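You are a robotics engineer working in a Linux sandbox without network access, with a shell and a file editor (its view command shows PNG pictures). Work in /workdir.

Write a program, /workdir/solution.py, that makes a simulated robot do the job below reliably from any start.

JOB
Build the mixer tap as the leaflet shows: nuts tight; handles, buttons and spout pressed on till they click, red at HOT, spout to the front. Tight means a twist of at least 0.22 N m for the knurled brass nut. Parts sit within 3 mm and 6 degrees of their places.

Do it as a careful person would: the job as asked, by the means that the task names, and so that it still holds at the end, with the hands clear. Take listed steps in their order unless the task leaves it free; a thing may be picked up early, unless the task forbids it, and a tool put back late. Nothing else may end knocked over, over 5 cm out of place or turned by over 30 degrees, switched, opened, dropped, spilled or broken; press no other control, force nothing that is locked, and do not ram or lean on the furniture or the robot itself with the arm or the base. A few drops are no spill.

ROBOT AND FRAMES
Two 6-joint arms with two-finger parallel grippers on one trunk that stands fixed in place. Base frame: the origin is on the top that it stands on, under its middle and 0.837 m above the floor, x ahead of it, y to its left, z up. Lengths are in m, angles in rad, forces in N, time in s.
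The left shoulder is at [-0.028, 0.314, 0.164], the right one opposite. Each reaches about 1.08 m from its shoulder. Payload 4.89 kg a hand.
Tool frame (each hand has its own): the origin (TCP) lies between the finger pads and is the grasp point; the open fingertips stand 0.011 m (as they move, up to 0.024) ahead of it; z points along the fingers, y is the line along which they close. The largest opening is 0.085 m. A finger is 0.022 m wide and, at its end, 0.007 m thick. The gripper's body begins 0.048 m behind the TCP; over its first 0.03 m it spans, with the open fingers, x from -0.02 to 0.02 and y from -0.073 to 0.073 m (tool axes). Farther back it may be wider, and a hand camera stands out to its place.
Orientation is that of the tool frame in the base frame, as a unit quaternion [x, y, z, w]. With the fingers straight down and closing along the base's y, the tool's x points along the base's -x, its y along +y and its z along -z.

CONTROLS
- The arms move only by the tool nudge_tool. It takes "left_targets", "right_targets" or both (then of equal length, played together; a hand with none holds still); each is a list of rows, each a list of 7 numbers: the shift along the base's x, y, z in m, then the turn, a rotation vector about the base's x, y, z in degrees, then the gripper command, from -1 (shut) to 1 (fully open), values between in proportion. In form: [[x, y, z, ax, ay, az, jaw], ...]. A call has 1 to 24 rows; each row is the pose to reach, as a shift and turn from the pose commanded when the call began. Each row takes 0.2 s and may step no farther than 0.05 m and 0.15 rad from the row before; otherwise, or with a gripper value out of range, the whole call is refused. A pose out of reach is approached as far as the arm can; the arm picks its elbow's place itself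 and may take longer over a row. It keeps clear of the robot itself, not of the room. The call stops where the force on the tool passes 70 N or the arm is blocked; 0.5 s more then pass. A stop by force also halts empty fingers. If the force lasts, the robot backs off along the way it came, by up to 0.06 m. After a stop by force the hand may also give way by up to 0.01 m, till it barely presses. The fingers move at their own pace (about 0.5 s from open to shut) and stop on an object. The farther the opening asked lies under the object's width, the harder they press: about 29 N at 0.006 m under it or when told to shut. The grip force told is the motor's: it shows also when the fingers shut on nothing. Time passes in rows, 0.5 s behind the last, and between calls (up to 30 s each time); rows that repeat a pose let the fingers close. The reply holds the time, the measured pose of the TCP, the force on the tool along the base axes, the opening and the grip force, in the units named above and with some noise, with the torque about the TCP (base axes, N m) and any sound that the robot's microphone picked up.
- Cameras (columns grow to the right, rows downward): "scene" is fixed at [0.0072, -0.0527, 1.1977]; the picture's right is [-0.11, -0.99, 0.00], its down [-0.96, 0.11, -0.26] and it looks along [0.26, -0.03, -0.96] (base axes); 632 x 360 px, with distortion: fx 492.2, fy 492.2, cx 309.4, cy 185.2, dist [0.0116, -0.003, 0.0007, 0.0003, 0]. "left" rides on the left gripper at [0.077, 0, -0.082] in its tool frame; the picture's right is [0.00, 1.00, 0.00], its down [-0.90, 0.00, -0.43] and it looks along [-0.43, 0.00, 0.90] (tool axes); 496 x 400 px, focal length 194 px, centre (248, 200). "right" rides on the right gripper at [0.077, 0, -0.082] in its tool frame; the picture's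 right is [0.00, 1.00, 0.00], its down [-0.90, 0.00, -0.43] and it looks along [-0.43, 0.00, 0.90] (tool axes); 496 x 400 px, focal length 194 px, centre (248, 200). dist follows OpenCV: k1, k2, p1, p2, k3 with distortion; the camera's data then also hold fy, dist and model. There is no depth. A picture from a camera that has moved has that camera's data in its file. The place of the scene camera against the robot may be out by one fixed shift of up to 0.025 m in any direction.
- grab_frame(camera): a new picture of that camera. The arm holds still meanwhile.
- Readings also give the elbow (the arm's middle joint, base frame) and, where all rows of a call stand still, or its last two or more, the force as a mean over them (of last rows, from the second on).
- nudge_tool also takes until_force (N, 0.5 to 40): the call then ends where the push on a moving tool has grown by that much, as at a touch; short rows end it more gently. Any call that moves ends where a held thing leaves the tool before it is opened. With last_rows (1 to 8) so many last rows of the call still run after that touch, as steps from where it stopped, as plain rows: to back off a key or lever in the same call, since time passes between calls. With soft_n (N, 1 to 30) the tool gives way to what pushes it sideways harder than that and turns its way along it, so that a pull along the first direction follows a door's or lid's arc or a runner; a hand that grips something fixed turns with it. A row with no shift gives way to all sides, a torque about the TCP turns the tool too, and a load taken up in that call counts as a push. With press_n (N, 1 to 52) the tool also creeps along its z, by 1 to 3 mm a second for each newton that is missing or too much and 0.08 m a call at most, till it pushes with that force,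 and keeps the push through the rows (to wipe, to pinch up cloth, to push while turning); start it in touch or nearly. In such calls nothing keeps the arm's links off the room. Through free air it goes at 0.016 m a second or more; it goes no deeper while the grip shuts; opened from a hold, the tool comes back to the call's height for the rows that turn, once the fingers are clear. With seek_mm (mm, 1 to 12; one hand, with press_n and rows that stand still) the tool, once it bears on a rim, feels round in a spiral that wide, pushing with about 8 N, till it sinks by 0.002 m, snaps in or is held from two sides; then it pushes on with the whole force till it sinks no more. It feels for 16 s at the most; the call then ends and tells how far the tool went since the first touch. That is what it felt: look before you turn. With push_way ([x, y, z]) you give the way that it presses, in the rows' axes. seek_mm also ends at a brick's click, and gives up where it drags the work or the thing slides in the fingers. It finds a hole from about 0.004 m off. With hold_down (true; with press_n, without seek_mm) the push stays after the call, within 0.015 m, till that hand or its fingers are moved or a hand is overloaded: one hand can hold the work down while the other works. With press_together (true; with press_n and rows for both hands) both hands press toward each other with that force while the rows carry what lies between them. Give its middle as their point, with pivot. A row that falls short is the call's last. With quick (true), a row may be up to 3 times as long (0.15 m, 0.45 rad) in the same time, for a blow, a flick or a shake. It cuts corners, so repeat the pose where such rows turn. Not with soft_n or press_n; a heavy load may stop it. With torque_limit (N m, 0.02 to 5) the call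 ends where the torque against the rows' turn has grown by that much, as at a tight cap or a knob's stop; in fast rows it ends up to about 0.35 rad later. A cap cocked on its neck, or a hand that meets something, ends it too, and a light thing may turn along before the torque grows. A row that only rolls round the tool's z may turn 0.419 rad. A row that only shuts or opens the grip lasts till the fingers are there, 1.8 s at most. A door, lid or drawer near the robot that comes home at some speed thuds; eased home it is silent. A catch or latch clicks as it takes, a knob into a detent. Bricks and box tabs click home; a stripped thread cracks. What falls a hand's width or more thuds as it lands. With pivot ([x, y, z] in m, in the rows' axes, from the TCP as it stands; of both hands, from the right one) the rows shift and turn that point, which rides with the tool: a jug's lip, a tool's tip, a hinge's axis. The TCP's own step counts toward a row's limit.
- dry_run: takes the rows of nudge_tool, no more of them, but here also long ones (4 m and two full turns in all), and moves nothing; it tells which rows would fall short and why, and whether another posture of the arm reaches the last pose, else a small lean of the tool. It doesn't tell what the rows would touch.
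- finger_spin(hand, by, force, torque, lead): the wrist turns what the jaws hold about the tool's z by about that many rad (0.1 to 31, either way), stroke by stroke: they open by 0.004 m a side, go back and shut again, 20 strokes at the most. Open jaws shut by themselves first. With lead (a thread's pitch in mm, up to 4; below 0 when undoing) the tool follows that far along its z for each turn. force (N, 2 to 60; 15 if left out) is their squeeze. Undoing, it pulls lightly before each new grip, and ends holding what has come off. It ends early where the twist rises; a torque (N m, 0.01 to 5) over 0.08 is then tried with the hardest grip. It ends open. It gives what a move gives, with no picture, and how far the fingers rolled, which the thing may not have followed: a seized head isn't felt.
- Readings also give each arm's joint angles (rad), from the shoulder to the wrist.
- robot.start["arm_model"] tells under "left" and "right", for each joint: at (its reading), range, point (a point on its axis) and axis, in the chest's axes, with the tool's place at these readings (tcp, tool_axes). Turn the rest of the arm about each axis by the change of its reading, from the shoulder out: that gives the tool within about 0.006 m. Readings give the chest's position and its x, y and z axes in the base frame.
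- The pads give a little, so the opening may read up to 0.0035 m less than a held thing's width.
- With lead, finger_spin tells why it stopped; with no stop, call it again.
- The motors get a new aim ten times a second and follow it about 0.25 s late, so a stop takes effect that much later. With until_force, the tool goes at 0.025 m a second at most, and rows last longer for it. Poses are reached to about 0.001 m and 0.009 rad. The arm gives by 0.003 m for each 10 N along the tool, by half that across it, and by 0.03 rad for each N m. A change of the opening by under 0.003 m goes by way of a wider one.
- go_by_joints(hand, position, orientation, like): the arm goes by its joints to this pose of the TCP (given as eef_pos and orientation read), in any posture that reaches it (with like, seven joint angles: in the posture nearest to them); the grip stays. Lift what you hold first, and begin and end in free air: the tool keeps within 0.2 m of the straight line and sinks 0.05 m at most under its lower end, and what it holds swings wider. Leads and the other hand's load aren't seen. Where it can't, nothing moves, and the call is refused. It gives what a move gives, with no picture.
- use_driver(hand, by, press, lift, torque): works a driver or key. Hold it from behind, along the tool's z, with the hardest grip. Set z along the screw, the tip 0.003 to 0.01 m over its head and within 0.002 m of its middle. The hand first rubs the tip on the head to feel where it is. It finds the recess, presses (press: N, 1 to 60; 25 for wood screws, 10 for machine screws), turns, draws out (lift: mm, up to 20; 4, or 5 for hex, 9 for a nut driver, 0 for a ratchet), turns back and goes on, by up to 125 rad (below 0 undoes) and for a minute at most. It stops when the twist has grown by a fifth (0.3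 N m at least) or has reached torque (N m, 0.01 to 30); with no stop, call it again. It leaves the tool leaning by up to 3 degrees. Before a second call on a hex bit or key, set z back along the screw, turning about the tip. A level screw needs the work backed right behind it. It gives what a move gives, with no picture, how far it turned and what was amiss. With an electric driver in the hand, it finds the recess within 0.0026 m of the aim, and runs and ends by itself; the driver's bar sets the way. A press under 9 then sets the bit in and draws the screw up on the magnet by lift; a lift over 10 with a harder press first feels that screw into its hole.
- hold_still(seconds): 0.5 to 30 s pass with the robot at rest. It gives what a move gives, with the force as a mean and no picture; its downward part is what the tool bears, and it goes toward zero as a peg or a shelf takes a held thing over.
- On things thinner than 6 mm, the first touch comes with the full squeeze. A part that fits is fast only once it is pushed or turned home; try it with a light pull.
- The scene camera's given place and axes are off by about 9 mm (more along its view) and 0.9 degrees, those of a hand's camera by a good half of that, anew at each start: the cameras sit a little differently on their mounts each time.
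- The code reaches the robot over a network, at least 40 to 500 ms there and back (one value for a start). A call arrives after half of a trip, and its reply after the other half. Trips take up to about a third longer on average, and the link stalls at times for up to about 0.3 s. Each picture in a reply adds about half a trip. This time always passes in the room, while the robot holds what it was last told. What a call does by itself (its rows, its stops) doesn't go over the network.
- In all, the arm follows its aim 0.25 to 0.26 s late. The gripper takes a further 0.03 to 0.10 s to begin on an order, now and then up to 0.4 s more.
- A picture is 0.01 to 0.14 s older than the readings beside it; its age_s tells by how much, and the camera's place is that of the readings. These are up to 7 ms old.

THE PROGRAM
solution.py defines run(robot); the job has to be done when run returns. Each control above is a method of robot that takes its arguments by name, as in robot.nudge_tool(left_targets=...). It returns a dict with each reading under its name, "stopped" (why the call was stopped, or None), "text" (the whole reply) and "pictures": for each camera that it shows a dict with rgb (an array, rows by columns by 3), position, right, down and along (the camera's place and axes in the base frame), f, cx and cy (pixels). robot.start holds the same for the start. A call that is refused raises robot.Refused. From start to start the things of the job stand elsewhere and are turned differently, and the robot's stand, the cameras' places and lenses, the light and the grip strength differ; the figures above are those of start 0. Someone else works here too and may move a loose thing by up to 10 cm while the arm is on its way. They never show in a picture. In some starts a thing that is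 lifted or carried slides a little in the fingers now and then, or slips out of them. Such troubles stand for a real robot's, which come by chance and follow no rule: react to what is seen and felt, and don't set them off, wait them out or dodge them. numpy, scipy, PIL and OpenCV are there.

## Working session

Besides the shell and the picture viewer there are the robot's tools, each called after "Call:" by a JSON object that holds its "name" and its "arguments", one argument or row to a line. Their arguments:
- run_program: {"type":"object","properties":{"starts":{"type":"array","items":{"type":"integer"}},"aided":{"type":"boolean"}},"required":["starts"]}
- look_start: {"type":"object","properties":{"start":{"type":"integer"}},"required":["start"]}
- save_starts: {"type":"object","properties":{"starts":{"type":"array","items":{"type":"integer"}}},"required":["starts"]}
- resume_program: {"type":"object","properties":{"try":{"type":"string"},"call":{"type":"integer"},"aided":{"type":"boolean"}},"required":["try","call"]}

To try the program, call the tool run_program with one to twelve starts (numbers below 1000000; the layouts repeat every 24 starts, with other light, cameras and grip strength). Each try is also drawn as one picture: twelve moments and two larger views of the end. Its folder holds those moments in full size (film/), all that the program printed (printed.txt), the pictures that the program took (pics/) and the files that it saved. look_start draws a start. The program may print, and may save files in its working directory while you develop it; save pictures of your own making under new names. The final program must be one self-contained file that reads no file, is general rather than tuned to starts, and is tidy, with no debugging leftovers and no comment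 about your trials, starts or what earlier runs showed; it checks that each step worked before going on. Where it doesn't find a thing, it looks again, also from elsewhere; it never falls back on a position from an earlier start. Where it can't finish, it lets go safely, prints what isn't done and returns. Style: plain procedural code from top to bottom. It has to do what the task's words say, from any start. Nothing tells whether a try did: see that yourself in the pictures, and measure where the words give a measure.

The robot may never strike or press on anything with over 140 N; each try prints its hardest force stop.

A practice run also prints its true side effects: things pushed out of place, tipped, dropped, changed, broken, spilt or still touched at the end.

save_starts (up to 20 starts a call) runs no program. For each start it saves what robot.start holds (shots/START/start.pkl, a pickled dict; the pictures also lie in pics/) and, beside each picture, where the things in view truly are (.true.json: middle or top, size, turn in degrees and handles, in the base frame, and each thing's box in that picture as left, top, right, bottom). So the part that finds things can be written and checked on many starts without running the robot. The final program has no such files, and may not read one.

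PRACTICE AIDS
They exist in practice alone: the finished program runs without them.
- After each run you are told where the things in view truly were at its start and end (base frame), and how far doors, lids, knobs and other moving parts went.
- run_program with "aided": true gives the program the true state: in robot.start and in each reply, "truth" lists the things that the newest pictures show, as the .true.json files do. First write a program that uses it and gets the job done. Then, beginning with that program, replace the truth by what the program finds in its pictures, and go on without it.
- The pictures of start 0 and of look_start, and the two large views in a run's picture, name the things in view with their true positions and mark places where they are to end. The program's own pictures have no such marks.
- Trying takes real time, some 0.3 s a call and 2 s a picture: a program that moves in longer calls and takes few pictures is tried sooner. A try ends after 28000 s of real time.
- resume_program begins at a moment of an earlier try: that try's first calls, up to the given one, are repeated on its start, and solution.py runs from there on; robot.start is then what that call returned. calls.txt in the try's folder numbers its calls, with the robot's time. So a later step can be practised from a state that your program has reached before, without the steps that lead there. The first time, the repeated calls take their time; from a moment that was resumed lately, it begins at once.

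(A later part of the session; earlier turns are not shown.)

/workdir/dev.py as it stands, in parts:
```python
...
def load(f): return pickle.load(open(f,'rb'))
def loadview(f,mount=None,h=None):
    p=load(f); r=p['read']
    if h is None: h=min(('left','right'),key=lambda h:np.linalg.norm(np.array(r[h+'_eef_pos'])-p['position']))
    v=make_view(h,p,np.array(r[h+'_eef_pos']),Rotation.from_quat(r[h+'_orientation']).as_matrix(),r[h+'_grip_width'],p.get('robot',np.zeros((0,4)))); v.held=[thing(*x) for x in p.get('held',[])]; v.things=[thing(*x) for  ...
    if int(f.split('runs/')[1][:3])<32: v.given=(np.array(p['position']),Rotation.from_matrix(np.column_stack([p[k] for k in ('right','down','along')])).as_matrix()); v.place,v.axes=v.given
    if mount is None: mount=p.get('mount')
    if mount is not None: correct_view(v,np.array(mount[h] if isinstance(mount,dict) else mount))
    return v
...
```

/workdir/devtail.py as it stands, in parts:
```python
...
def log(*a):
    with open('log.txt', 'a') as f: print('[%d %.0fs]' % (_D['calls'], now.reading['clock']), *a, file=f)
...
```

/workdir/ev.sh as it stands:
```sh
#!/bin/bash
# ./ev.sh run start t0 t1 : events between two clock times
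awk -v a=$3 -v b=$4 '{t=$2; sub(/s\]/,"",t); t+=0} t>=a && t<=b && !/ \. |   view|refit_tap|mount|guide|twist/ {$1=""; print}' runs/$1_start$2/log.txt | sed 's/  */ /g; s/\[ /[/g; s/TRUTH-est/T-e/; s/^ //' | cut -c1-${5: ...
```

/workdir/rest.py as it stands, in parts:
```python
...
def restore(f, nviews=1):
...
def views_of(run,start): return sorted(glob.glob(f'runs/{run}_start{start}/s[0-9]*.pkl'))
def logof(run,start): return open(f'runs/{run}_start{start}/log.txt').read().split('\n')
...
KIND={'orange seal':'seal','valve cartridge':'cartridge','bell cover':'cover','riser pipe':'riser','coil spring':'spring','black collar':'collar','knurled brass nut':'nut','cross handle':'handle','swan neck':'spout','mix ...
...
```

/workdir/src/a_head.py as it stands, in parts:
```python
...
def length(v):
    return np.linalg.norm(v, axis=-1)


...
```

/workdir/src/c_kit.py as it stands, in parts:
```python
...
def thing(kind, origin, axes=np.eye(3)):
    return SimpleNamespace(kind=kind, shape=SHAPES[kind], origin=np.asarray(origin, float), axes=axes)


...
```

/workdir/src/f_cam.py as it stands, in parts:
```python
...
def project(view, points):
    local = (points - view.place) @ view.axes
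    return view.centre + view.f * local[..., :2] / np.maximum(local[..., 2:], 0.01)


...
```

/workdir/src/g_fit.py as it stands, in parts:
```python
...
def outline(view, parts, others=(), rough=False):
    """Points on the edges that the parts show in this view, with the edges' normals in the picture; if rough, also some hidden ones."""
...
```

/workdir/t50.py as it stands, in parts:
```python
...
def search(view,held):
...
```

```bash
cd /workdir && cat > hs2.py <<'E'
import sys,re,glob
for r in sys.argv[1:]:
  for d in sorted(glob.glob(f'runs/{r}_start*')):
    try: L=open(d+'/log.txt').read().split('\n')
    except: continue
    on=False; out=''; plan=''
    for l in L:
        if '=====' in l:
            if on and out and 's' in out: print(d[5:].replace('_start',' '),st,plan,out[:120])
            on='handle' in l; st=l.split()[-1]; out=''
        if not on: continue
        if ' plan ' in l and 'seat' in l: m=re.search(r'plan handle (\w)\w+ lean (\S+) \[(.*?)\]',l); plan=f'{m[1]} {m[2]} {m[3].split()}' if m else ''
        m=re.search(r'\] refit_load .*yaw (\S+)',l)
        if m: plan=plan.split(' yaw')[0]+' yaw '+m[1]
        if 'heard' in l:
            F=re.search(r'F \[(.*?)\]',l)[1].split(','); h=re.search(r"'heard': '(.*?)'",l)[1]
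            out+=' %s(%.0f,%.0f,%.0f)'%(''.join(w[0] for w in re.findall(r'snap|pop|click|thud',h)),*map(float,F))
E
python3 hs2.py 037 035 | cut -c1-130
```

```text
037 336 1 r 0 ['0.', '0.'] yaw 22.0  s(-6,-1,10)
037 336 3 l 0 ['0.', '0.'] yaw 22.0  s(-4,-3,4) p(0,-0,0) s(-3,-1,15) p(0,0,0) s(-5,0,18) p(1,0,-0) s(-4,-1,10) p(0,1,1) s(-5,0,19
037 336 3 l 0 ['0.', '0.'] yaw 22.0  s(-2,2,8) p(0,0,0) s(-2,3,12) p(-0,0,-1) s(-4,5,19) p(0,-0,-0) s(3,-2,2) p(-0,-0,-0)
037 336 3 l 0 ['0.', '0.'] yaw 22.0  s(-2,3,10) p(-1,0,-0) s(-3,2,16) p(0,0,-1) s(-1,1,2) p(0,-0,0) s(-3,4,13) p(-0,1,-1) s(0,-0,3
037 336 3 l 0 ['0.', '0.'] yaw 23.0  s(-4,3,8) p(1,-0,0) s(-3,3,16) p(-0,1,-0) s(-2,1,0)
037 338 1 r 7 ['0.', '0.'] yaw -14.0  s(-5,4,7)
037 339 1 r 7 ['0.', '0.'] yaw 3.0  s(-4,1,8) p(-0,0,-0) s(-1,-0,0) p(0,0,0) s(-6,-1,23) p(0,-1,0) s(-6,2,12) p(1,-0,-0) s(-6,0,17
037 339 1 r 7 ['0.', '0.'] yaw 3.0  s(-5,0,10) p(0,1,1) s(-1,0,1) p(-1,0,0) s(-7,3,23) p(-1,-1,-0) s(-1,6,3) p(-0,1,0) s(-1,5,2) p
037 339 1 r 7 ['0.', '0.'] yaw 3.0  s(-8,2,5) p(-0,-1,0) s(-6,-0,5) p(0,0,-0) s(-8,0,5) p(-0,-1,0) s(-6,-0,4) p(0,0,0) s(-9,-3,5) 
037 339 1 r 0 ['0.', '0.'] yaw 3.0  s(-6,1,11)
037 339 3 r 7 ['0.', '0.'] yaw 3.0  s(0,-5,7) p(0,1,-1) s(1,-3,15) p(-1,-0,1) s(2,-2,1) p(-1,0,1) s(2,-3,3) p(0,1,0) s(4,-6,3) p(1
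037 339 3 r 7 ['0.', '0.'] yaw 3.0  s(3,7,6) p(0,0,-1) s(6,8,0) p(0,1,1) s(7,8,3) p(0,-0,0) s(6,8,1) p(-1,-0,0) s(6,1,17) p(-0,0,1
037 339 3 r 7 ['0.', '0.'] yaw 3.0  s(-2,-0,6) p(0,-0,0) s(-1,-0,14) p(-0,-0,-0) s(-2,-2,20) p(-0,-0,1) s(-1,-0,3) p(-0,1,0) s(-4,
037 340 1 r 7 ['0.', '0.'] yaw -90.0  s(-4,-0,4)
037 340 3 r 0 ['0.', '0.'] yaw -5.0  s(1,2,-4) p(-0,-0,-1) s(-3,1,2) p(-0,-1,0) s(0,-1,-0)
037 347 1 l 7 ['0.', '0.'] yaw -86.0  s(1,0,-4) p(-1,0,0) s(-1,-2,2) p(-0,-0,0) s(-4,3,21) p(-0,0,-0) s(-4,-0,13) p(0,-0,0) s(-3,3
037 347 1 l 7 ['0.', '0.'] yaw -85.0  s(-1,2,11) p(-0,-0,1) s(-3,3,16) p(0,1,-0) s(-4,4,21) p(0,-0,-1) s(-2,2,13) p(-0,-0,-1) s(-3
037 347 1 l 7 ['0.', '0.'] yaw -85.0  s(-4,-2,3) p(-1,0,-0) s(-0,0,4) p(-0,-0,-1) s(-1,1,3)
037 347 3 r 7 ['0.', '0.'] yaw 5.0  s(-1,-3,9) p(-0,-0,-0) s(-2,1,1) p(0,-0,0) s(-8,-4,22) p(0,-0,0) s(-5,0,2) p(0,0,0) s(-5,-2,18
037 347 3 r 7 ['0.', '0.'] yaw 5.0  s(-1,-0,8) p(-0,-0,-1) s(-3,-3,17) p(0,-1,1) s(-4,2,0) p(0,-0,-0) s(-2,0,12) p(-0,0,0) s(-3,-1
037 347 3 r 7 ['0.', '0.'] yaw 5.0  s(-4,4,9) p(-1,0,-1) s(-1,4,0) p(0,0,0) s(-0,3,1) p(-0,0,0) s(-2,-3,14) p(0,0,0) s(-3,-4,17) p
037 351 1 r 7 ['0.', '0.'] yaw -90.0  s(-8,2,4)
037 354 1 r 7 ['0.', '0.'] yaw -44.0  s(3,1,-1)
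037 354 3 r 0 ['0.', '0.'] yaw -43.0  s(-3,-1,12)
037 356 1 r 7 ['0.', '0.'] yaw 1.0  s(-5,2,7)
037 356 3 r 0 ['0.', '0.'] yaw 91.0  s(-0,1,4) p(1,0,0) s(-1,0,2) p(-0,-0,-0) s(0,0,1) p(-0,-0,1) s(-4,-3,13) p(-1,-0,-1) s(-5,-2,
037 356 3 r 0 ['0.', '0.'] yaw 91.0  s(-2,-2,10) p(0,-0,-0) s(-1,-0,3)
037 358 1 l 7 ['0.', '0.'] yaw -93.0  s(1,-1,9) p(1,-0,-0) s(3,-3,2) p(0,1,0) s(-2,3,20) p(-0,-0,-0) s(6,-5,-0) p(-0,0,0) s(7,-5,1
037 358 1 l 7 ['0.', '0.'] yaw -93.0  s(2,-7,4)
037 358 3 r 0 ['0.', '0.'] yaw -3.0  sp(0,1,-3) p(-0,3,2) s(-2,2,12)
035 313 1  yaw -96.0  s(-1,-4,9)
035 313 3  yaw -15.0  s(-3,-1,11)
035 318 1  yaw 22.0  s(-6,-1,14) p(0,0,0) s(-1,-0,2) p(1,-0,-1)
035 318 3  yaw 22.0  s(1,3,3) p(-1,0,-0)
035 320 1  yaw -34.0  s(3,2,-4)
035 320 3  yaw -34.0  s(0,5,0)
035 322 1  yaw 2.0  s(1,-1,-3)
035 322 3  yaw 2.0  s(-6,0,15)
035 324 1  yaw -120.0  s(1,-5,6)
035 324 3  yaw -120.0  s(-4,5,7) p(0,1,0) s(1,4,0) p(-0,0,-1)
035 325 1  yaw -56.0  s(4,-2,5) p(0,0,0) s(-1,-0,0) p(-0,-0,0)
035 325 3  yaw -55.0  s(-3,3,10) p(0,-0,1) s(-3,2,0) p(-1,-1,-0)
035 326 1  yaw -4.0  s(-0,-0,-5)
035 328 1  yaw 9.0  s(-1,-5,8)
035 328 3  yaw 9.0  s(6,-0,3)
035 329 1  yaw -11.0  s(0,1,-3)
```

```bash
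cd /workdir && cat > raw.sh <<'E'
#!/bin/bash
awk -v a=$3 -v b=$4 '{t=$2; sub(/s\]/,"",t); t+=0} t>=a && t<=b {$1=""; print}' runs/$1_start$2/log.txt | grep -v 'stock\| view \|refit_tap' | sed -e "s/{'until_force': /{u/; s/{'stopped': 'stopped in row \([0-9]*\) ([a-z]* hand): touch'}/TOUCH\1/; s/ \. nudge//; s/  */ /g; s/, 'push_way': \[0, 0, -1\]//; s/'press_n': /p/; s/\[ /[/g; s/{'heard': '\([^']*\)'}/\1/; s/ right/ R/; s/ left/ L/; s/, / /g; s/^ //" | cut -c1-${5:-150}
E
chmod +x raw.sh; ./raw.sh 037 358 2213 2285 | grep -v " [RL] 2 \[" | head -34; ./ev.sh 037 358 2067 2213 130 | head -30
```

```text
2213s] colour 0.65 score 0.68 collar
2213s] shows_seated True collar 1 score 0.68 dz -0.2 col 0.65
2213s] PLACED collar TRUTH-est [0.6 -0.7 -0.5] tilt 0 yaw 177.0
2213s] ===== spout 2
2213s] plan spout R lean 0 [0. 0.] open 30 tilt 0 [442.5 -383.5 10. ] world -0 -0 seat
2219s] R 19 [461.7 -267.3 172.5] F [-0.2 0.0 -0.2] w 0.03
2221s] R 9 [442.9 -383.5 159. ] F [-0.1 0.2 -0.8] w 0.03
2222s] colour 0.62 score 0.67 spout
2222s] closer [0. 0.5 0. ]
2223s] R 1 [442.7 -382.4 158.9] F [0.5 0.2 0.7] w 0.03
2227s] R 16 {u5} [441.8 -384.1 95.3] F [0.1 0.6 -0.7] w 0.03
2228s] R 3 {u5} [442.6 -383.2 85.8] F [-1.6 0.1 0.2] w 0.03
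2232s] R 5 [442.1 -383. 105.4] F [-0.6 -1.7 -0.5] w 0.016
2232s] load [0. 0. 77.] [0. 0. -1.] w 16.0
2233s] R 1 [441.4 -382.2 129.9] F [0.1 -0.3 -1.2] w 0.016
2238s] R 20 [447.6 -98.2 157.9] F [-0.8 -0.1 -1.3] w 0.016
2241s] R 10 [369.6 39.6 246.9] F [0.5 0.2 -2.1] w 0.016
2242s] refit_load False [-2. -0.2 3.2] turn [0.1 -2. 7.2]
2242s] guide 0.78 riser top-socket [0.1 0.8 0. ] TRUTH-est [0.6 -0.2 0. ] tilt 0 yaw -75.0
2245s] R 5 [369.5 12.6 254.2] F [1.2 -1.1 -0.7] w 0.016
2246s] R 4 {u5} [366.1 11.3 243.2] F [-0.2 0.0 -1.5] w 0.016 foot [-1.3 1. 163. ]
2248s] R 3 {u5} [367.1 11.2 233.1] F [-0.2 -0.4 -0.9] w 0.016 foot [-0.4 0.6 152.9]
2257s] R 21 {u3.5} [367.6 11.2 212.4] F [-0.3 -1.2 -0.6] w 0.016 foot [0. 0.5 132.2] TOUCH21
2258s] R 6 {p12.0} [367.4 10.8 210.8] F [-4.5 -5.5 12.0] w 0.016 foot [-0.1 0.2 130.6] snap
2258s] seated foot [-0.1 0.2 130.6] clicked True
2258s] press_home
2260s] R 6 {p10.0} [367.4 10.5 210.7] F [-2.0 -4.2 9.4] w 0.016 foot [0. -0. 130.5]
2261s] R 1 [367. 10.1 210.9] F [-1.2 -2.8 1.6] w 0.016
2263s] R 1 [366.9 11.1 212.5] F [-0.4 0.5 0.7] w 0.0249
2266s] R 6 {p15.0} [367.9 11.4 212.1] F [0.3 -1.8 16.1] w 0.016 foot [0.4 0.8 131.9]
2267s] R 1 [367.8 11.3 212.1] F [1.5 1.6 4.4] w 0.016
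2269s] R 6 {p21.0} [367.7 11.7 208.5] F [-1.5 -0.2 19.0] w 0.016 foot [0.2 1.1 128.3]
2270s] R 1 [367.3 11.8 208.5] F [2.9 -0.1 3.9] w 0.016
2272s] R 1 [367.9 10.2 208.8] F [-0.8 0.1 -0.1] w 0.0251
2067s] shows_seated True spring 4 score 0.59 dz -0.6 col 0.83
2067s] PLACED spring T-e [-1.2 1.6 -0.5] tilt 0 yaw -37.0
2067s] ===== collar 2
2067s] plan collar right lean 25 [7. 0.] open 42 tilt 0 [184.9 -524.1 0. ] world 25 25 seat
2085s] colour 0.72 score 0.76 collar
2085s] closer [0.3 -0.1 0. ] T-e [-0.4 0.3 0. ] tilt 0 yaw 104.0
2097s] load [9.5 0. 27.1] [-0.4251 -0. -0.9051] w 28.8
2109s] TROUBLE a part slipped out of the fingers
2110s] LOOK ROUND [389.6 -72. 0. ]
2127s] found 4 [('1.35', 'collar', 403, -159, 5, 0, 'T-e [-0.5 -0.7 0. ] tilt 0 yaw 175.0')]
2127s] nearest (('collar', 403, -159, 5, 0), 'T-e [-0.5 -0.7 0. ] tilt 0 yaw 175.0')
2127s] ===== collar 2
2127s] plan collar right lean 0 [0. 0.] open 42 tilt 0 [402.4 -159.3 0. ] world -0 -0 seat
2133s] colour 0.87 score 0.68 collar
2133s] closer [0.4 -0.1 0. ] T-e [-1. -0.7 0. ] tilt 0 yaw 175.0
2146s] load [0.5 0. 26.4] [-0.0042 0. -1. ] w 28.5
2150s] TROUBLE a part slipped out of the fingers
2152s] LOOK ROUND [334.1 -54.3 0. ]
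2174s] colour 0.43 score 0.58 collar
2174s] colour 0.42 score 0.07 collar
2174s] found 4 [('1.33', 'collar', 359, -120, 5, 0, 'T-e [-0.4 -0.3 0. ] tilt 0 yaw 163.0')]
2174s] nearest (('collar', 359, -120, 5, 0), 'T-e [-0.4 -0.3 0. ] tilt 0 yaw 163.0')
2174s] ===== collar 2
2174s] plan collar right lean 0 [0. 0.] open 42 tilt 0 [359.3 -119.7 0. ] world -0 -0 seat
2180s] colour 0.85 score 0.74 collar
2180s] closer [-0.3 0.1 0. ] T-e [-0.1 -0.4 0. ] tilt 0 yaw 163.0
2189s] load [0.1 0. 25.4] [-0.0024 0. -1. ] w 28.7
2196s] refit_load False [0. -0. -0.] turn [-0. 0. 0.] T-e [0.1 0.2 0.3] tilt 1 yaw 178.0
2209s] seated foot [0.7 -0.1 123.1] clicked False
2213s] colour 0.65 score 0.68 collar
```

```bash
cd /workdir && ./raw.sh 037 358 2260 2266; ./raw.sh 037 356 1860 1880 | tail -12; grep -h "spout" -A40 runs/02[5-9]_start*/log.txt runs/03[0-5]_start*/log.txt | grep -c "pop"; grep -h "spout" -A40 runs/02[5-9]_start*/log.txt runs/03[0-5]_start*/log.txt | grep -c "snap"
```

```text
2260s] R 6 {p10.0} [367.4 10.5 210.7] F [-2.0 -4.2 9.4] w 0.016 foot [0. -0. 130.5]
2261s] R 1 [367. 10.1 210.9] F [-1.2 -2.8 1.6] w 0.016
2262s] R 2 [367. 10. 210.8] F [0.0 -0.4 -0.6] w 0.0249 pop
2263s] R 1 [366.9 11.1 212.5] F [-0.4 0.5 0.7] w 0.0249
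2264s] R 2 [367.2 11.2 212.4] F [0.6 -0.1 0.1] w 0.016
2266s] R 6 {p15.0} [367.9 11.4 212.1] F [0.3 -1.8 16.1] w 0.016 foot [0.4 0.8 131.9]
1863s] R 6 {p12.0} [248.7 -123. 221.9] F [0.4 -2.5 -0.2] w 0.0162 foot [-0. -0.8 141.6]
1863s] seated foot [-0. -0.8 141.6] clicked False
1863s] press_home
1865s] R 6 {p10.0} [248.8 -123.1 210. ] F [-0.4 -7.6 8.2] w 0.0162 foot [0.1 -0.9 129.7] snap
1866s] R 1 [248.8 -123.2 210. ] F [3.7 1.9 -0.1] w 0.0162
1868s] R 2 [248.8 -123.2 209.9] F [0.2 0.3 0.3] w 0.025
1869s] R 2 [248.8 -123.2 209.9] F [0.0 0.1 -0.8] w 0.025
1870s] R 4 [248.5 -123.2 290.7] F [-0.3 -0.3 -0.1] w 0.025
1872s] colour 0.74 score 0.41 spout
1872s] shows_seated True spout 1 score 0.41 dz -0.3 col 0.74
1872s] PLACED spout
1879s] R 24 [213.2 -864.6 329.1] F [0.6 0.4 0.9] w 0.025
0
11
```

```bash
cd /workdir && ./raw.sh 037 358 2266 2330 | grep "{p\|snap\|pop\|TROUBLE\|refit_load" | head -22; ls runs/037_start358/ | head -5; ls runs/037_start358/film | tail -3
```

```text
2266s] R 6 {p15.0} [367.9 11.4 212.1] F [0.3 -1.8 16.1] w 0.016 foot [0.4 0.8 131.9]
2269s] R 6 {p21.0} [367.7 11.7 208.5] F [-1.5 -0.2 19.0] w 0.016 foot [0.2 1.1 128.3]
2275s] R 6 {p12.0} [368.2 10.2 208.7] F [-1.9 -2.4 12.5] w 0.0162 foot [0.5 0. 128.5]
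2277s] R 6 {p18.0} [368. 10.4 208.3] F [-0.4 -1.9 18.3] w 0.0162 foot [0.5 0.7 128.1]
2280s] R 6 {p24.0} [368. 10.4 202.3] F [-0.9 -0.4 17.4] w 0.0162 foot [0.4 0.6 122.1]
2284s] TROUBLE the spout does not click on
2288s] refit_load False [6.2 -0.6 -7.5] turn [0.3 5.6 -12. ]
2300s] R 6 {p12.0} [368.5 9.6 216.5] F [-1.8 0.5 10.3] w 0.016 foot [1.7 0.2 143.6]
2302s] R 6 {p10.0} [368.5 9.5 216.5] F [-0.4 1.9 8.9] w 0.016 foot [1.8 0.2 143.7]
2305s] R 6 {p15.0} [368.6 10.4 216. ] F [-0.8 2.1 14.1] w 0.016 foot [1.8 1.2 143.2]
2307s] R 6 {p21.0} [368.2 10.7 212.3] F [-0.5 -1.2 3.8] w 0.016 foot [1.4 1.7 139.5]
2313s] R 6 {p12.0} [368.3 9.7 206.2] F [-1.1 0.2 13.2] w 0.0161 foot [1.7 1.2 133.4]
2316s] R 6 {p18.0} [368.1 9. 202.8] F [-1.0 -2.0 14.8] w 0.0161 foot [1.5 0.5 130. ]
2318s] R 6 {p24.0} [367.9 8.5 196.8] F [-1.5 -2.0 18.3] w 0.0161 foot [1.1 -0.3 124. ]
2322s] TROUBLE the spout does not click on
2326s] refit_load False [1. 0.6 -5. ] turn [1.2 0.9 20.2]
calls.txt
film
film.png
log.txt
pics
09_1724s.png
10_2122s.png
11_2500s.png
```

```bash
cd /workdir
for f in $(grep -l "===== spout" runs/0*/log.txt); do echo "$f: $(grep -A40 '===== spout' $f | grep 'refit_load' | head -1 | cut -d' ' -f3- | cut -c1-120)"; done; grep -A40 '===== spout' runs/037_start356/log.txt | grep "view\|plan"; sed -n 1,200p rest.py | grep "^def" 
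```

```text
runs/034_start2/log.txt: 
runs/035_start318/log.txt: refit_load score 0.58 [  2.    0.1 -12.5] turn [-0.3  2.2 -4.4] 
runs/035_start320/log.txt: refit_load score 0.62 [ 0.2  0.  -0.2] turn [0.  0.2 0.1] 
runs/035_start328/log.txt: 
runs/037_start354/log.txt: 
runs/037_start356/log.txt: refit_load False [-1.7  0.2  4.2] turn [-0.1 -1.7 -9.1] 
runs/037_start358/log.txt: refit_load False [-2.  -0.2  3.2] turn [ 0.1 -2.   7.2] 
[869 1814s] plan spout right lean 0 [0. 0.] open 30 tilt 0 [ 392.3 -433.3   10. ] world -0 -0 seat
[872 1820s]    view s110_right
[882 1838s]    view s111_right
def restore(f, nviews=1):
def views_of(run,start): return sorted(glob.glob(f'runs/{run}_start{start}/s[0-9]*.pkl'))
def logof(run,start): return open(f'runs/{run}_start{start}/log.txt').read().split('\n')
def view_at(run,start,t):
def truths(vs,kind):
def show(vs,centre,parts=(),half=50,size=260,text=''):
```

```bash
cd /workdir && cat rest.py && cat > t57.py <<'E'
from rest import *
ims=[]
for r,s in (('037',356),('037',358),('035',318),('035',320)):
    L=logof(r,s); i=[k for k,l in enumerate(L) if '===== spout' in l][0]
    names=[l.split()[-1] for l in L[i:] if ' view ' in l]
    v=restore(f'runs/{r}_start{s}/{names[1]}.pkl'); v=v[0] if isinstance(v,list) else v
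    rgb=pickle.load(open(f'runs/{r}_start{s}/{names[1]}.pkl','rb'))['rgb'].copy()
    im=cv2.resize(rgb,None,fx=2,fy=2,interpolation=cv2.INTER_CUBIC); held=v.held[0]; v.held=[]
    for p in project(v,outline(v,[held])[0]): cv2.circle(im,tuple(np.int32(p*2+.5)),1,(255,0,0),-1)
    ims.append(cv2.resize(im,None,fx=.6,fy=.6,interpolation=cv2.INTER_AREA))
cv2.imwrite('v/a.png',np.vstack([np.hstack(ims[:2]),np.hstack(ims[2:])])[...,::-1])
E
python3 t57.py
```

```text
# restore(view file): the program's state as it was when that view was taken
from dev import *
def restore(f, nviews=1):
    d=os.path.dirname(f); fs=sorted(glob.glob(d+'/s[0-9]*.pkl')); k=fs.index(f)
    vs=[loadview(g) for g in fs[k-nviews+1:k+1]]; p=load(f)
    class R: start=vs[-1].read
    begin(R); T=vs[-1].things; now.tray=T[0]
    n=1+p['ntap'] if 'ntap' in p else 1+max(i for i,t in enumerate(T) if i>0 and (t.kind in('plate','socket') or t.origin[2]>0.04 and min(length(level(t.origin-s.origin)) for s in T[2:5])<0.004 and all(u.kind in('plate','socket') or u.origin[2]>0.04 for u in T[1:i])))
    now.tap,now.loose=T[1:n],T[n:]; now.busy=vs[-1].hand
    S=p if 'tint' in p else load(f"cache/state_{d.split('start')[1]}.pk")
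    now.tint={h:np.array(t,np.float32) for h,t in S['tint'].items()}; now.leaflet=tuple(np.array(x) for x in S['leaflet'])
    now.mount[now.busy]=p['mount']; now.mount.update(p.get('mounts',{})); now.jaw={h:width_of(h) for h in HANDS}
    return vs
def views_of(run,start): return sorted(glob.glob(f'runs/{run}_start{start}/s[0-9]*.pkl'))
def logof(run,start): return open(f'runs/{run}_start{start}/log.txt').read().split('\n')
def view_at(run,start,t):
    """file of the last view taken at or before clock t"""
    r=None
    for l in logof(run,start):
        m=re.match(r'\[\d+ (\d+)s\]    view (s\d+_\w+)',l)
        if m and int(m.group(1))<=t: r=m.group(2)
    return f'runs/{run}_start{start}/{r}.pkl'
KIND={'orange seal':'seal','valve cartridge':'cartridge','bell cover':'cover','riser pipe':'riser','coil spring':'spring','black collar':'collar','knurled brass nut':'nut','cross handle':'handle','swan neck':'spout','mixer body':'plate','blue parts board':'tray'}
def truths(vs,kind):
    T={}
    for v in vs:
        for t in v.truth or []:
            if KIND.get(t['name'],t['name'])==kind: T[tuple(np.round(t['centre'],2))]=([int(round(x*1000)) for x in t['centre']],t['tilt'],t['yaw'])
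    return list(T.values())
def show(vs,centre,parts=(),half=50,size=260,text=''):
    return [zoom(v,centre,np.vstack([np.zeros((0,3))]+[outline(v,[p])[0] for p in parts]),half=half,size=size,text=text) for v in vs]Traceback (most recent call last):
  File "/workdir/t57.py", line 8, in <module>
    im=cv2.resize(rgb,None,fx=2,fy=2,interpolation=cv2.INTER_CUBIC); held=v.held[0]; v.held=[]
                                                                          ~~~~~~^^^
IndexError: list index out of range
```

View /workdir/v/a.png

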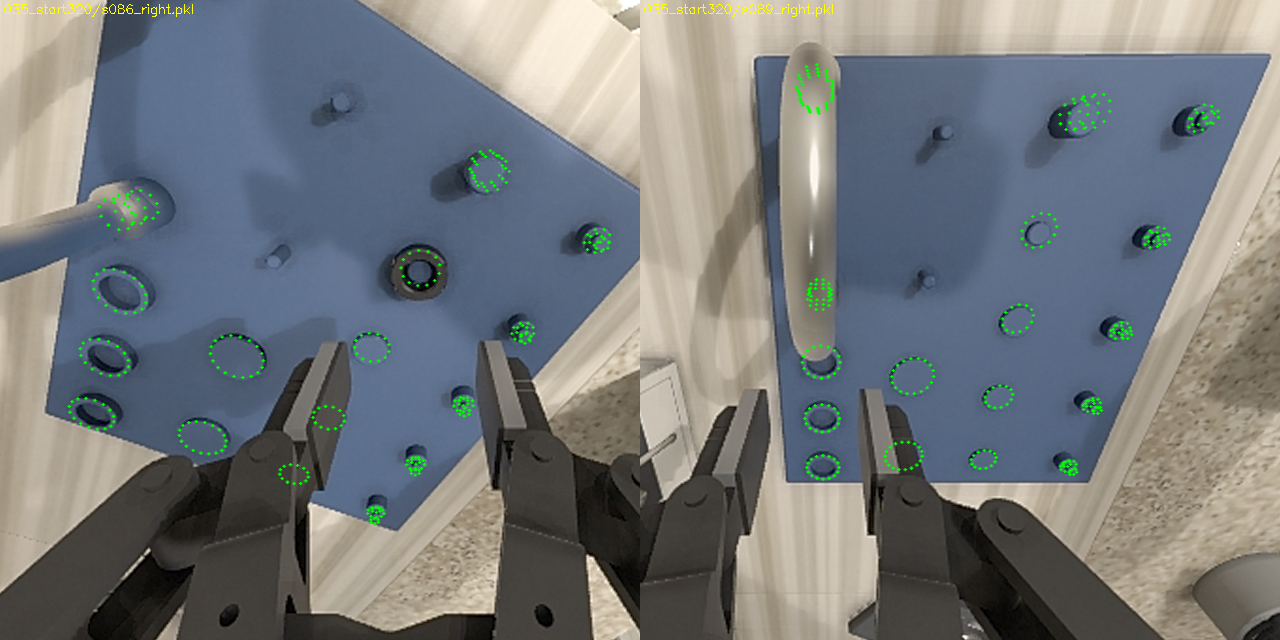

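```bash
cd /workdir && grep -n "def loadview" -A10 dev.py | head -14; cat > t57.py <<'E'
from rest import *
ims=[]
for r,s in (('037',356),('037',358),('035',318),('035',320)):
    L=logof(r,s); i=[k for k,l in enumerate(L) if '===== spout' in l][0]
    names=[l.split()[-1] for l in L[i:] if ' view ' in l]
    for n in names:
        P=load(f'runs/{r}_start{s}/{n}.pkl')
        if P['held']: break
    v=loadview(f'runs/{r}_start{s}/{n}.pkl'); print(r,s,n)
    im=cv2.resize(P['rgb'],None,fx=2,fy=2,interpolation=cv2.INTER_CUBIC); held=thing(*P['held'][0]); v.held=[]
    for p in project(v,outline(v,[held])[0]): cv2.circle(im,tuple(np.int32(p*2+.5)),1,(255,0,0),-1)
    ims.append(im[:,250:750])
cv2.imwrite('v/a.png',cv2.resize(np.hstack(ims),None,fx=.7,fy=.7,interpolation=cv2.INTER_AREA)[...,::-1])
E
python3 t57.py
```

```text
5:def loadview(f,mount=None,h=None):
6-    p=load(f); r=p['read']
7-    if h is None: h=min(('left','right'),key=lambda h:np.linalg.norm(np.array(r[h+'_eef_pos'])-p['position']))
8-    v=make_view(h,p,np.array(r[h+'_eef_pos']),Rotation.from_quat(r[h+'_orientation']).as_matrix(),r[h+'_grip_width'],p.get('robot',np.zeros((0,4)))); v.held=[thing(*x) for x in p.get('held',[])]; v.things=[thing(*x) for x in p.get('things',[])]; v.truth=p.get('truth'); v.hand=h; v.rgb=p['rgb']; v.read=r; v.name=f
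9-    if int(f.split('runs/')[1][:3])<32: v.given=(np.array(p['position']),Rotation.from_matrix(np.column_stack([p[k] for k in ('right','down','along')])).as_matrix()); v.place,v.axes=v.given
10-    if mount is None: mount=p.get('mount')
11-    if mount is not None: correct_view(v,np.array(mount[h] if isinstance(mount,dict) else mount))
12-    return v
13-M0={'left':[3.78,-1.43,-7.17,0.17,0.08,0.06],'right':[1.28,-6.94,6.25,0.14,-0.39,-0.24]}
14-M2={'left':[-3.91,-1.59,-14.57,-0.25,0.32,0.32],'right':[1.43,-5.34,14.43,-0.25,0.02,0.18]}
15-def V(run,n,m=M0): return loadview(glob.glob(f'runs/{run}*/s{n:03d}*')[0],m)
037 356 s111_right
037 358 s175_right
035 318 s099_right
035 320 s090_right
```

View /workdir/v/a.png

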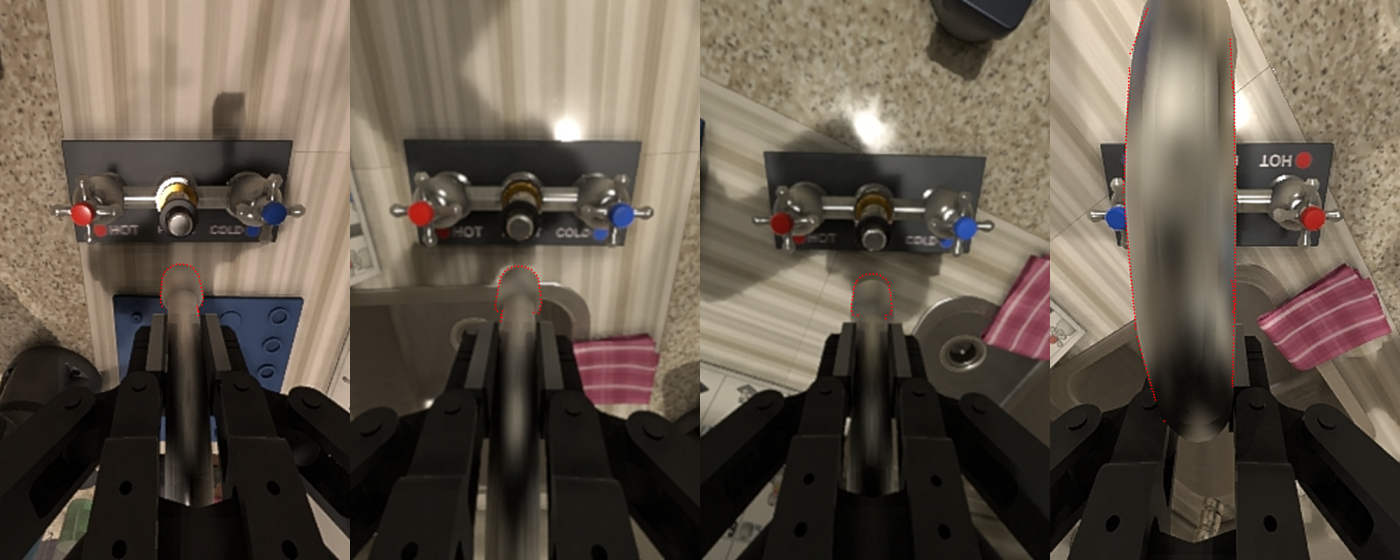

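```bash
cd /workdir && for s in 336 340 354 356 358; do echo -n "$s: "; awk '/===== (red|blue|spring|collar)/{printf "| %s ", $4; on=1} /===== spout/{on=0} on&&/heard/{match($0,/heard.: .[^}]*/); printf "%s ", substr($0,RSTART+9,RLENGTH-10)}' runs/037_start$s/log.txt; echo; done; for a in "351 1205 1320" "354 1095 1135" "358 1070 1125" "357 2173 2206" "339 504 512"; do echo "-- $a"; ./ev.sh 037 $a 135 | grep -v "refit_load\|shows_seated\|PLACED\|seated foot\|^[0-9]*s\] load\|LOOK"; done | head -60
```

```text
336: | red | red | red 
340: | red snap | blue | blue snap | spring thud, thud, thud, thud | spring | spring | spring | spring | spring 
354: | red snap | blue snap | spring | spring | collar 
356: | red | red snap | blue snap | spring | collar 
358: | red snap | blue | blue snap | spring | collar | collar | collar 
-- 351 1205 1320
1210s] colour 0.75 score 0.55 cover
1210s] ===== cover 3
1210s] plan cover right lean 0 [0. 0.] open 58 tilt 0 [502.2 -360.2 0. ] world -0 -0 seat
1217s] TROUBLE the cover is not where it was
1247s] colour 0.83 score 0.77 cover
1247s] colour 0.50 score 0.77 cover
1247s] colour 0.21 score 0.15 cover
1247s] colour 0.49 score 0.15 cover
1247s] colour 0.71 score 0.15 cover
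1247s] colour 0.94 score 0.15 cover
1247s] colour 0.73 score 0.55 cover
1247s] colour 0.71 score 0.55 cover
1247s] colour 0.71 score 0.30 cover
1247s] colour 0.70 score 0.23 cover
1247s] colour 0.80 score 0.23 cover
1247s] colour 0.70 score 0.31 cover
1247s] colour 0.80 score 0.25 cover
1247s] found 4 [('1.21', 'cover', 210, -407, 26, 35, 'T-e [-23.8 -70. -9. ] tilt 0 yaw 131.0')]
1247s] nearest (('handle', 378, -491, 24, 0), 'T-e [0.5 0.3 0.5] tilt 0 yaw -90.0')
1247s] ===== cover 3
1247s] plan cover left lean 45 [0. -6.] open 58 tilt 35 [219.5 -405.8 12.1] world 10 30 ('RELAY', array([397.7, -245.1, 31.1]))
1280s] TROUBLE the cover is not where it was
1300s] colour 0.92 score 0.57 cover
1300s] colour 0.83 score 0.57 cover
1300s] colour 0.61 score 0.57 cover
1300s] colour 0.91 score 0.57 cover
1300s] colour 0.80 score 0.32 cover
1300s] found 4 [('1.24', 'cover', 186, -477, 17, 0, 'T-e [-0.3 -0.3 0. ] tilt 0 yaw 131.0'), ('1.19', 'cover', 186, -477, 17, 0, 'TRUTH
1300s] nearest (('collar', 202, -396, 14, 59), 'T-e [2.8 0.2 -2.8] tilt 26 yaw 53.0')
1300s] ===== cover 3
1300s] plan cover left lean 25 [7. 0.] open 58 tilt 0 [186.2 -476.7 0. ] world 25 25 seat
1310s] colour 0.91 score 0.31 cover
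1310s] closer [0.2 -0.1 0. ] T-e [-0.4 -0.1 0. ] tilt 0 yaw 131.0
1315s] TROUBLE something is in the way of the hand
-- 354 1095 1135
1105s] colour 0.83 score 0.38 cover
1105s] ===== cover 3
1105s] plan cover left lean 0 [0. 0.] open 58 tilt 0 [214.7 -252. 0. ] world -0 -0 seat
1109s] TROUBLE the cover is not where it was
1126s] colour 0.70 score 0.19 cover
1126s] colour 0.82 score 0.19 cover
1126s] found 4 [('1.45', 'cover', 326, -229, 17, 0, 'T-e [0.2 -0.1 0. ] tilt 0 yaw 61.0')]
1126s] nearest (('cover', 326, -229, 17, 0), 'T-e [0.2 -0.1 0. ] tilt 0 yaw 61.0')
1126s] ===== cover 3
1126s] plan cover left lean 0 [0. 0.] open 58 tilt 0 [325.7 -228.9 0. ] world -0 -0 seat
1131s] colour 0.93 score 0.48 cover
1131s] closer [0.2 0.1 0. ] T-e [-0. -0.2 0. ] tilt 0 yaw 61.0
-- 358 1070 1125
1076s] colour 0.82 score 0.50 cover
1076s] ===== cover 3
1076s] plan cover left lean 0 [0. 0.] open 58 tilt 0 [339. -271.2 10. ] world -0 -0 seat
1082s] TROUBLE the cover is not where it was
1105s] colour 0.87 score 0.77 cover
1105s] colour 0.86 score 0.77 cover
1105s] colour 0.72 score 0.77 cover
1105s] colour 0.83 score 0.55 cover
1105s] colour 0.86 score 0.55 cover
1105s] colour 0.85 score 0.55 cover
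1105s] colour 0.84 score 0.55 cover
```

```bash
cd /workdir && cat > track.py <<'E'
# track.py RUN START kind [t0 t1]: true places of a kind whenever they change
from rest import *
r,s,kind=sys.argv[1:4]; t0,t1=(map(int,sys.argv[4:6]) if len(sys.argv)>4 else (0,9999)); seen={}
for f in views_of(r,s):
    p=load(f); t=p['read']['clock']
    for x in p['truth'] or []:
        if KIND.get(x['name'],x['name'])==kind:
            c=np.array(x['centre'])*1000
            k=next((k for k in seen if length(np.array(k[:3])-c)<3 and abs(k[3]-x['tilt'])<5),None) or (*np.round(c).astype(int).tolist(),int(x['tilt']))
            seen.setdefault(k,[]).append(int(t))
print(s,kind,*[f'{k}@{v[0]}'+(f'-{v[-1]}' if len(v)>1 else '') for k,v in seen.items() if v[-1]>=t0 and v[0]<=t1])
E
for s in 351 354 358 357; do python3 track.py 037 $s cover; done; python3 track.py 037 339 nut 0 600;  python3 track.py 037 357 collar; python3 track.py 037 357 tray; python3 track.py 037 357 riser; python3 track.py 037 340 spring; grep "plan cover" runs/037_start35[1478]/log.txt | cut -c15-110
```

```text
351 cover (502, -360, 17, 0)@16-1147 (186, -477, 17, 0)@16-1356 (320, -33, 137, 0)@1174 (297, -55, 63, 0)@1210-2498 (268, -174, 162, 0)@1392 (275, -204, 63, 0)@1474-2498
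354 cover (294, -251, 17, 0)@13-222 (215, -252, 17, 0)@13-1063 (376, -243, 17, 0)@240-528 (326, -229, 17, 0)@549-1131 (205, -28, 138, 1)@1080 (233, -19, 63, 0)@1104-2114 (336, -94, 162, 0)@1148 (344, -124, 63, 0)@1173-2114
358 cover (339, -271, 27, 0)@13-1029 (195, -222, 22, 16)@13-1393 (470, 21, 202, 1)@1048 (443, 5, 63, 0)@1076-2461 (302, -144, 17, 0)@1419-1443 (306, -13, 138, 0)@1460 (292, 14, 63, 0)@1484-2461
357 cover (465, -194, 23, 18)@13-346 (512, -433, 17, 0)@13-2192 (452, -112, 17, 0)@355-364 (468, -117, 17, 0)@380-2498 (579, -472, 17, 0)@2206-2358 (344, 58, 138, 0)@2382 (365, 38, 63, 0)@2405-2498
339 nut (405, -300, 16, 32)@14-690 (290, -626, 7, 0)@14-354 (503, -383, 7, 0)@14-539 (320, -185, 129, 0)@377 (347, -200, 60, 0)@400-409 (347, -200, 56, 0)@503-956 (361, -28, 129, 0)@560 (340, -49, 60, 0)@585-592
357 collar (456, -536, 5, 0)@13-364 (484, -734, -823, 90)@380-2498
357 tray
357 riser (442, -330, 61, 0)@13-331 (471, -280, 58, 18)@346 (326, -29, 98, 54)@355 (323, -28, 100, 58)@364 (340, -278, 24, 93)@380-813 (398, -290, 61, 0)@841-1082 (356, -329, 21, 93)@1096-1291 (338, -275, 22, 90)@1318-1514 (289, -193, 51, 0)@1547-1688 (357, -69, 127, 1)@1704 (357, -38, 99, 0)@1718-2498
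340 spring (168, -582, 30, 0)@12-1248 (152, -1342, -825, 90)@1270-2497
351/log.txt:[481 1137s] plan cover right lean 0 [0. 0.] open 58 tilt 0 [ 502.2 -360.2    0. ] wo
351/log.txt:[515 1210s] plan cover right lean 0 [0. 0.] open 58 tilt 0 [ 502.2 -360.2    0. ] wo
351/log.txt:[532 1247s] plan cover left lean 45 [ 0. -6.] open 58 tilt 35 [ 219.5 -405.8   12.1]
351/log.txt:[550 1300s] plan cover left lean 25 [7. 0.] open 58 tilt 0 [ 186.2 -476.7    0. ] wo
351/log.txt:[568 1347s] plan cover right lean 35 [7. 0.] open 58 tilt 0 [ 186.1 -477.2    0. ] w
354/log.txt:[515 1043s] plan cover left lean 0 [0. 0.] open 58 tilt 0 [ 214.7 -252.     0. ] wor
354/log.txt:[544 1105s] plan cover left lean 0 [0. 0.] open 58 tilt 0 [ 214.7 -252.     0. ] wor
354/log.txt:[559 1126s] plan cover left lean 0 [0. 0.] open 58 tilt 0 [ 325.7 -228.9    0. ] wor
357/log.txt:[1031 2173s] plan cover right lean 0 [0. 0.] open 58 tilt 0 [ 511.8 -433.1    0. ] w
357/log.txt:[1112 2317s] plan cover right lean 0 [0. 0.] open 58 tilt 0 [ 578.8 -472.2    0. ] w
357/log.txt:[1113 2341s] plan cover right lean 0 [0. 0.] open 58 tilt 0 [ 578.8 -472.2    0. ] w
357/log.txt:[1144 2406s] plan cover right lean 0 [0. 0.] open 58 tilt 0 [ 578.8 -472.2    0. ] w
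358/log.txt:[528 1021s] plan cover left lean 7 [0. 0.] open 58 tilt 0 [ 339.  -271.2   10. ] wor
358/log.txt:[559 1076s] plan cover left lean 0 [0. 0.] open 58 tilt 0 [ 339.  -271.2   10. ] wor
358/log.txt:[576 1105s] plan cover right lean 7 [0. 0.] open 58 tilt 2 [ 233.2 -570.6    2.6] wo
358/log.txt:[650 1241s] plan cover left lean 0 [0. 0.] open 58 tilt 0 [390.6 220.7   0. ] world 
358/log.txt:[717 1359s] plan cover left lean 15 [ 0. -3.] open 58 tilt 16 [ 200.3 -222.3    5.5]
358/log.txt:[750 1440s] plan cover left lean 0 [0. 0.] open 58 tilt 0 [ 301.7 -143.8    0. ] wor
```

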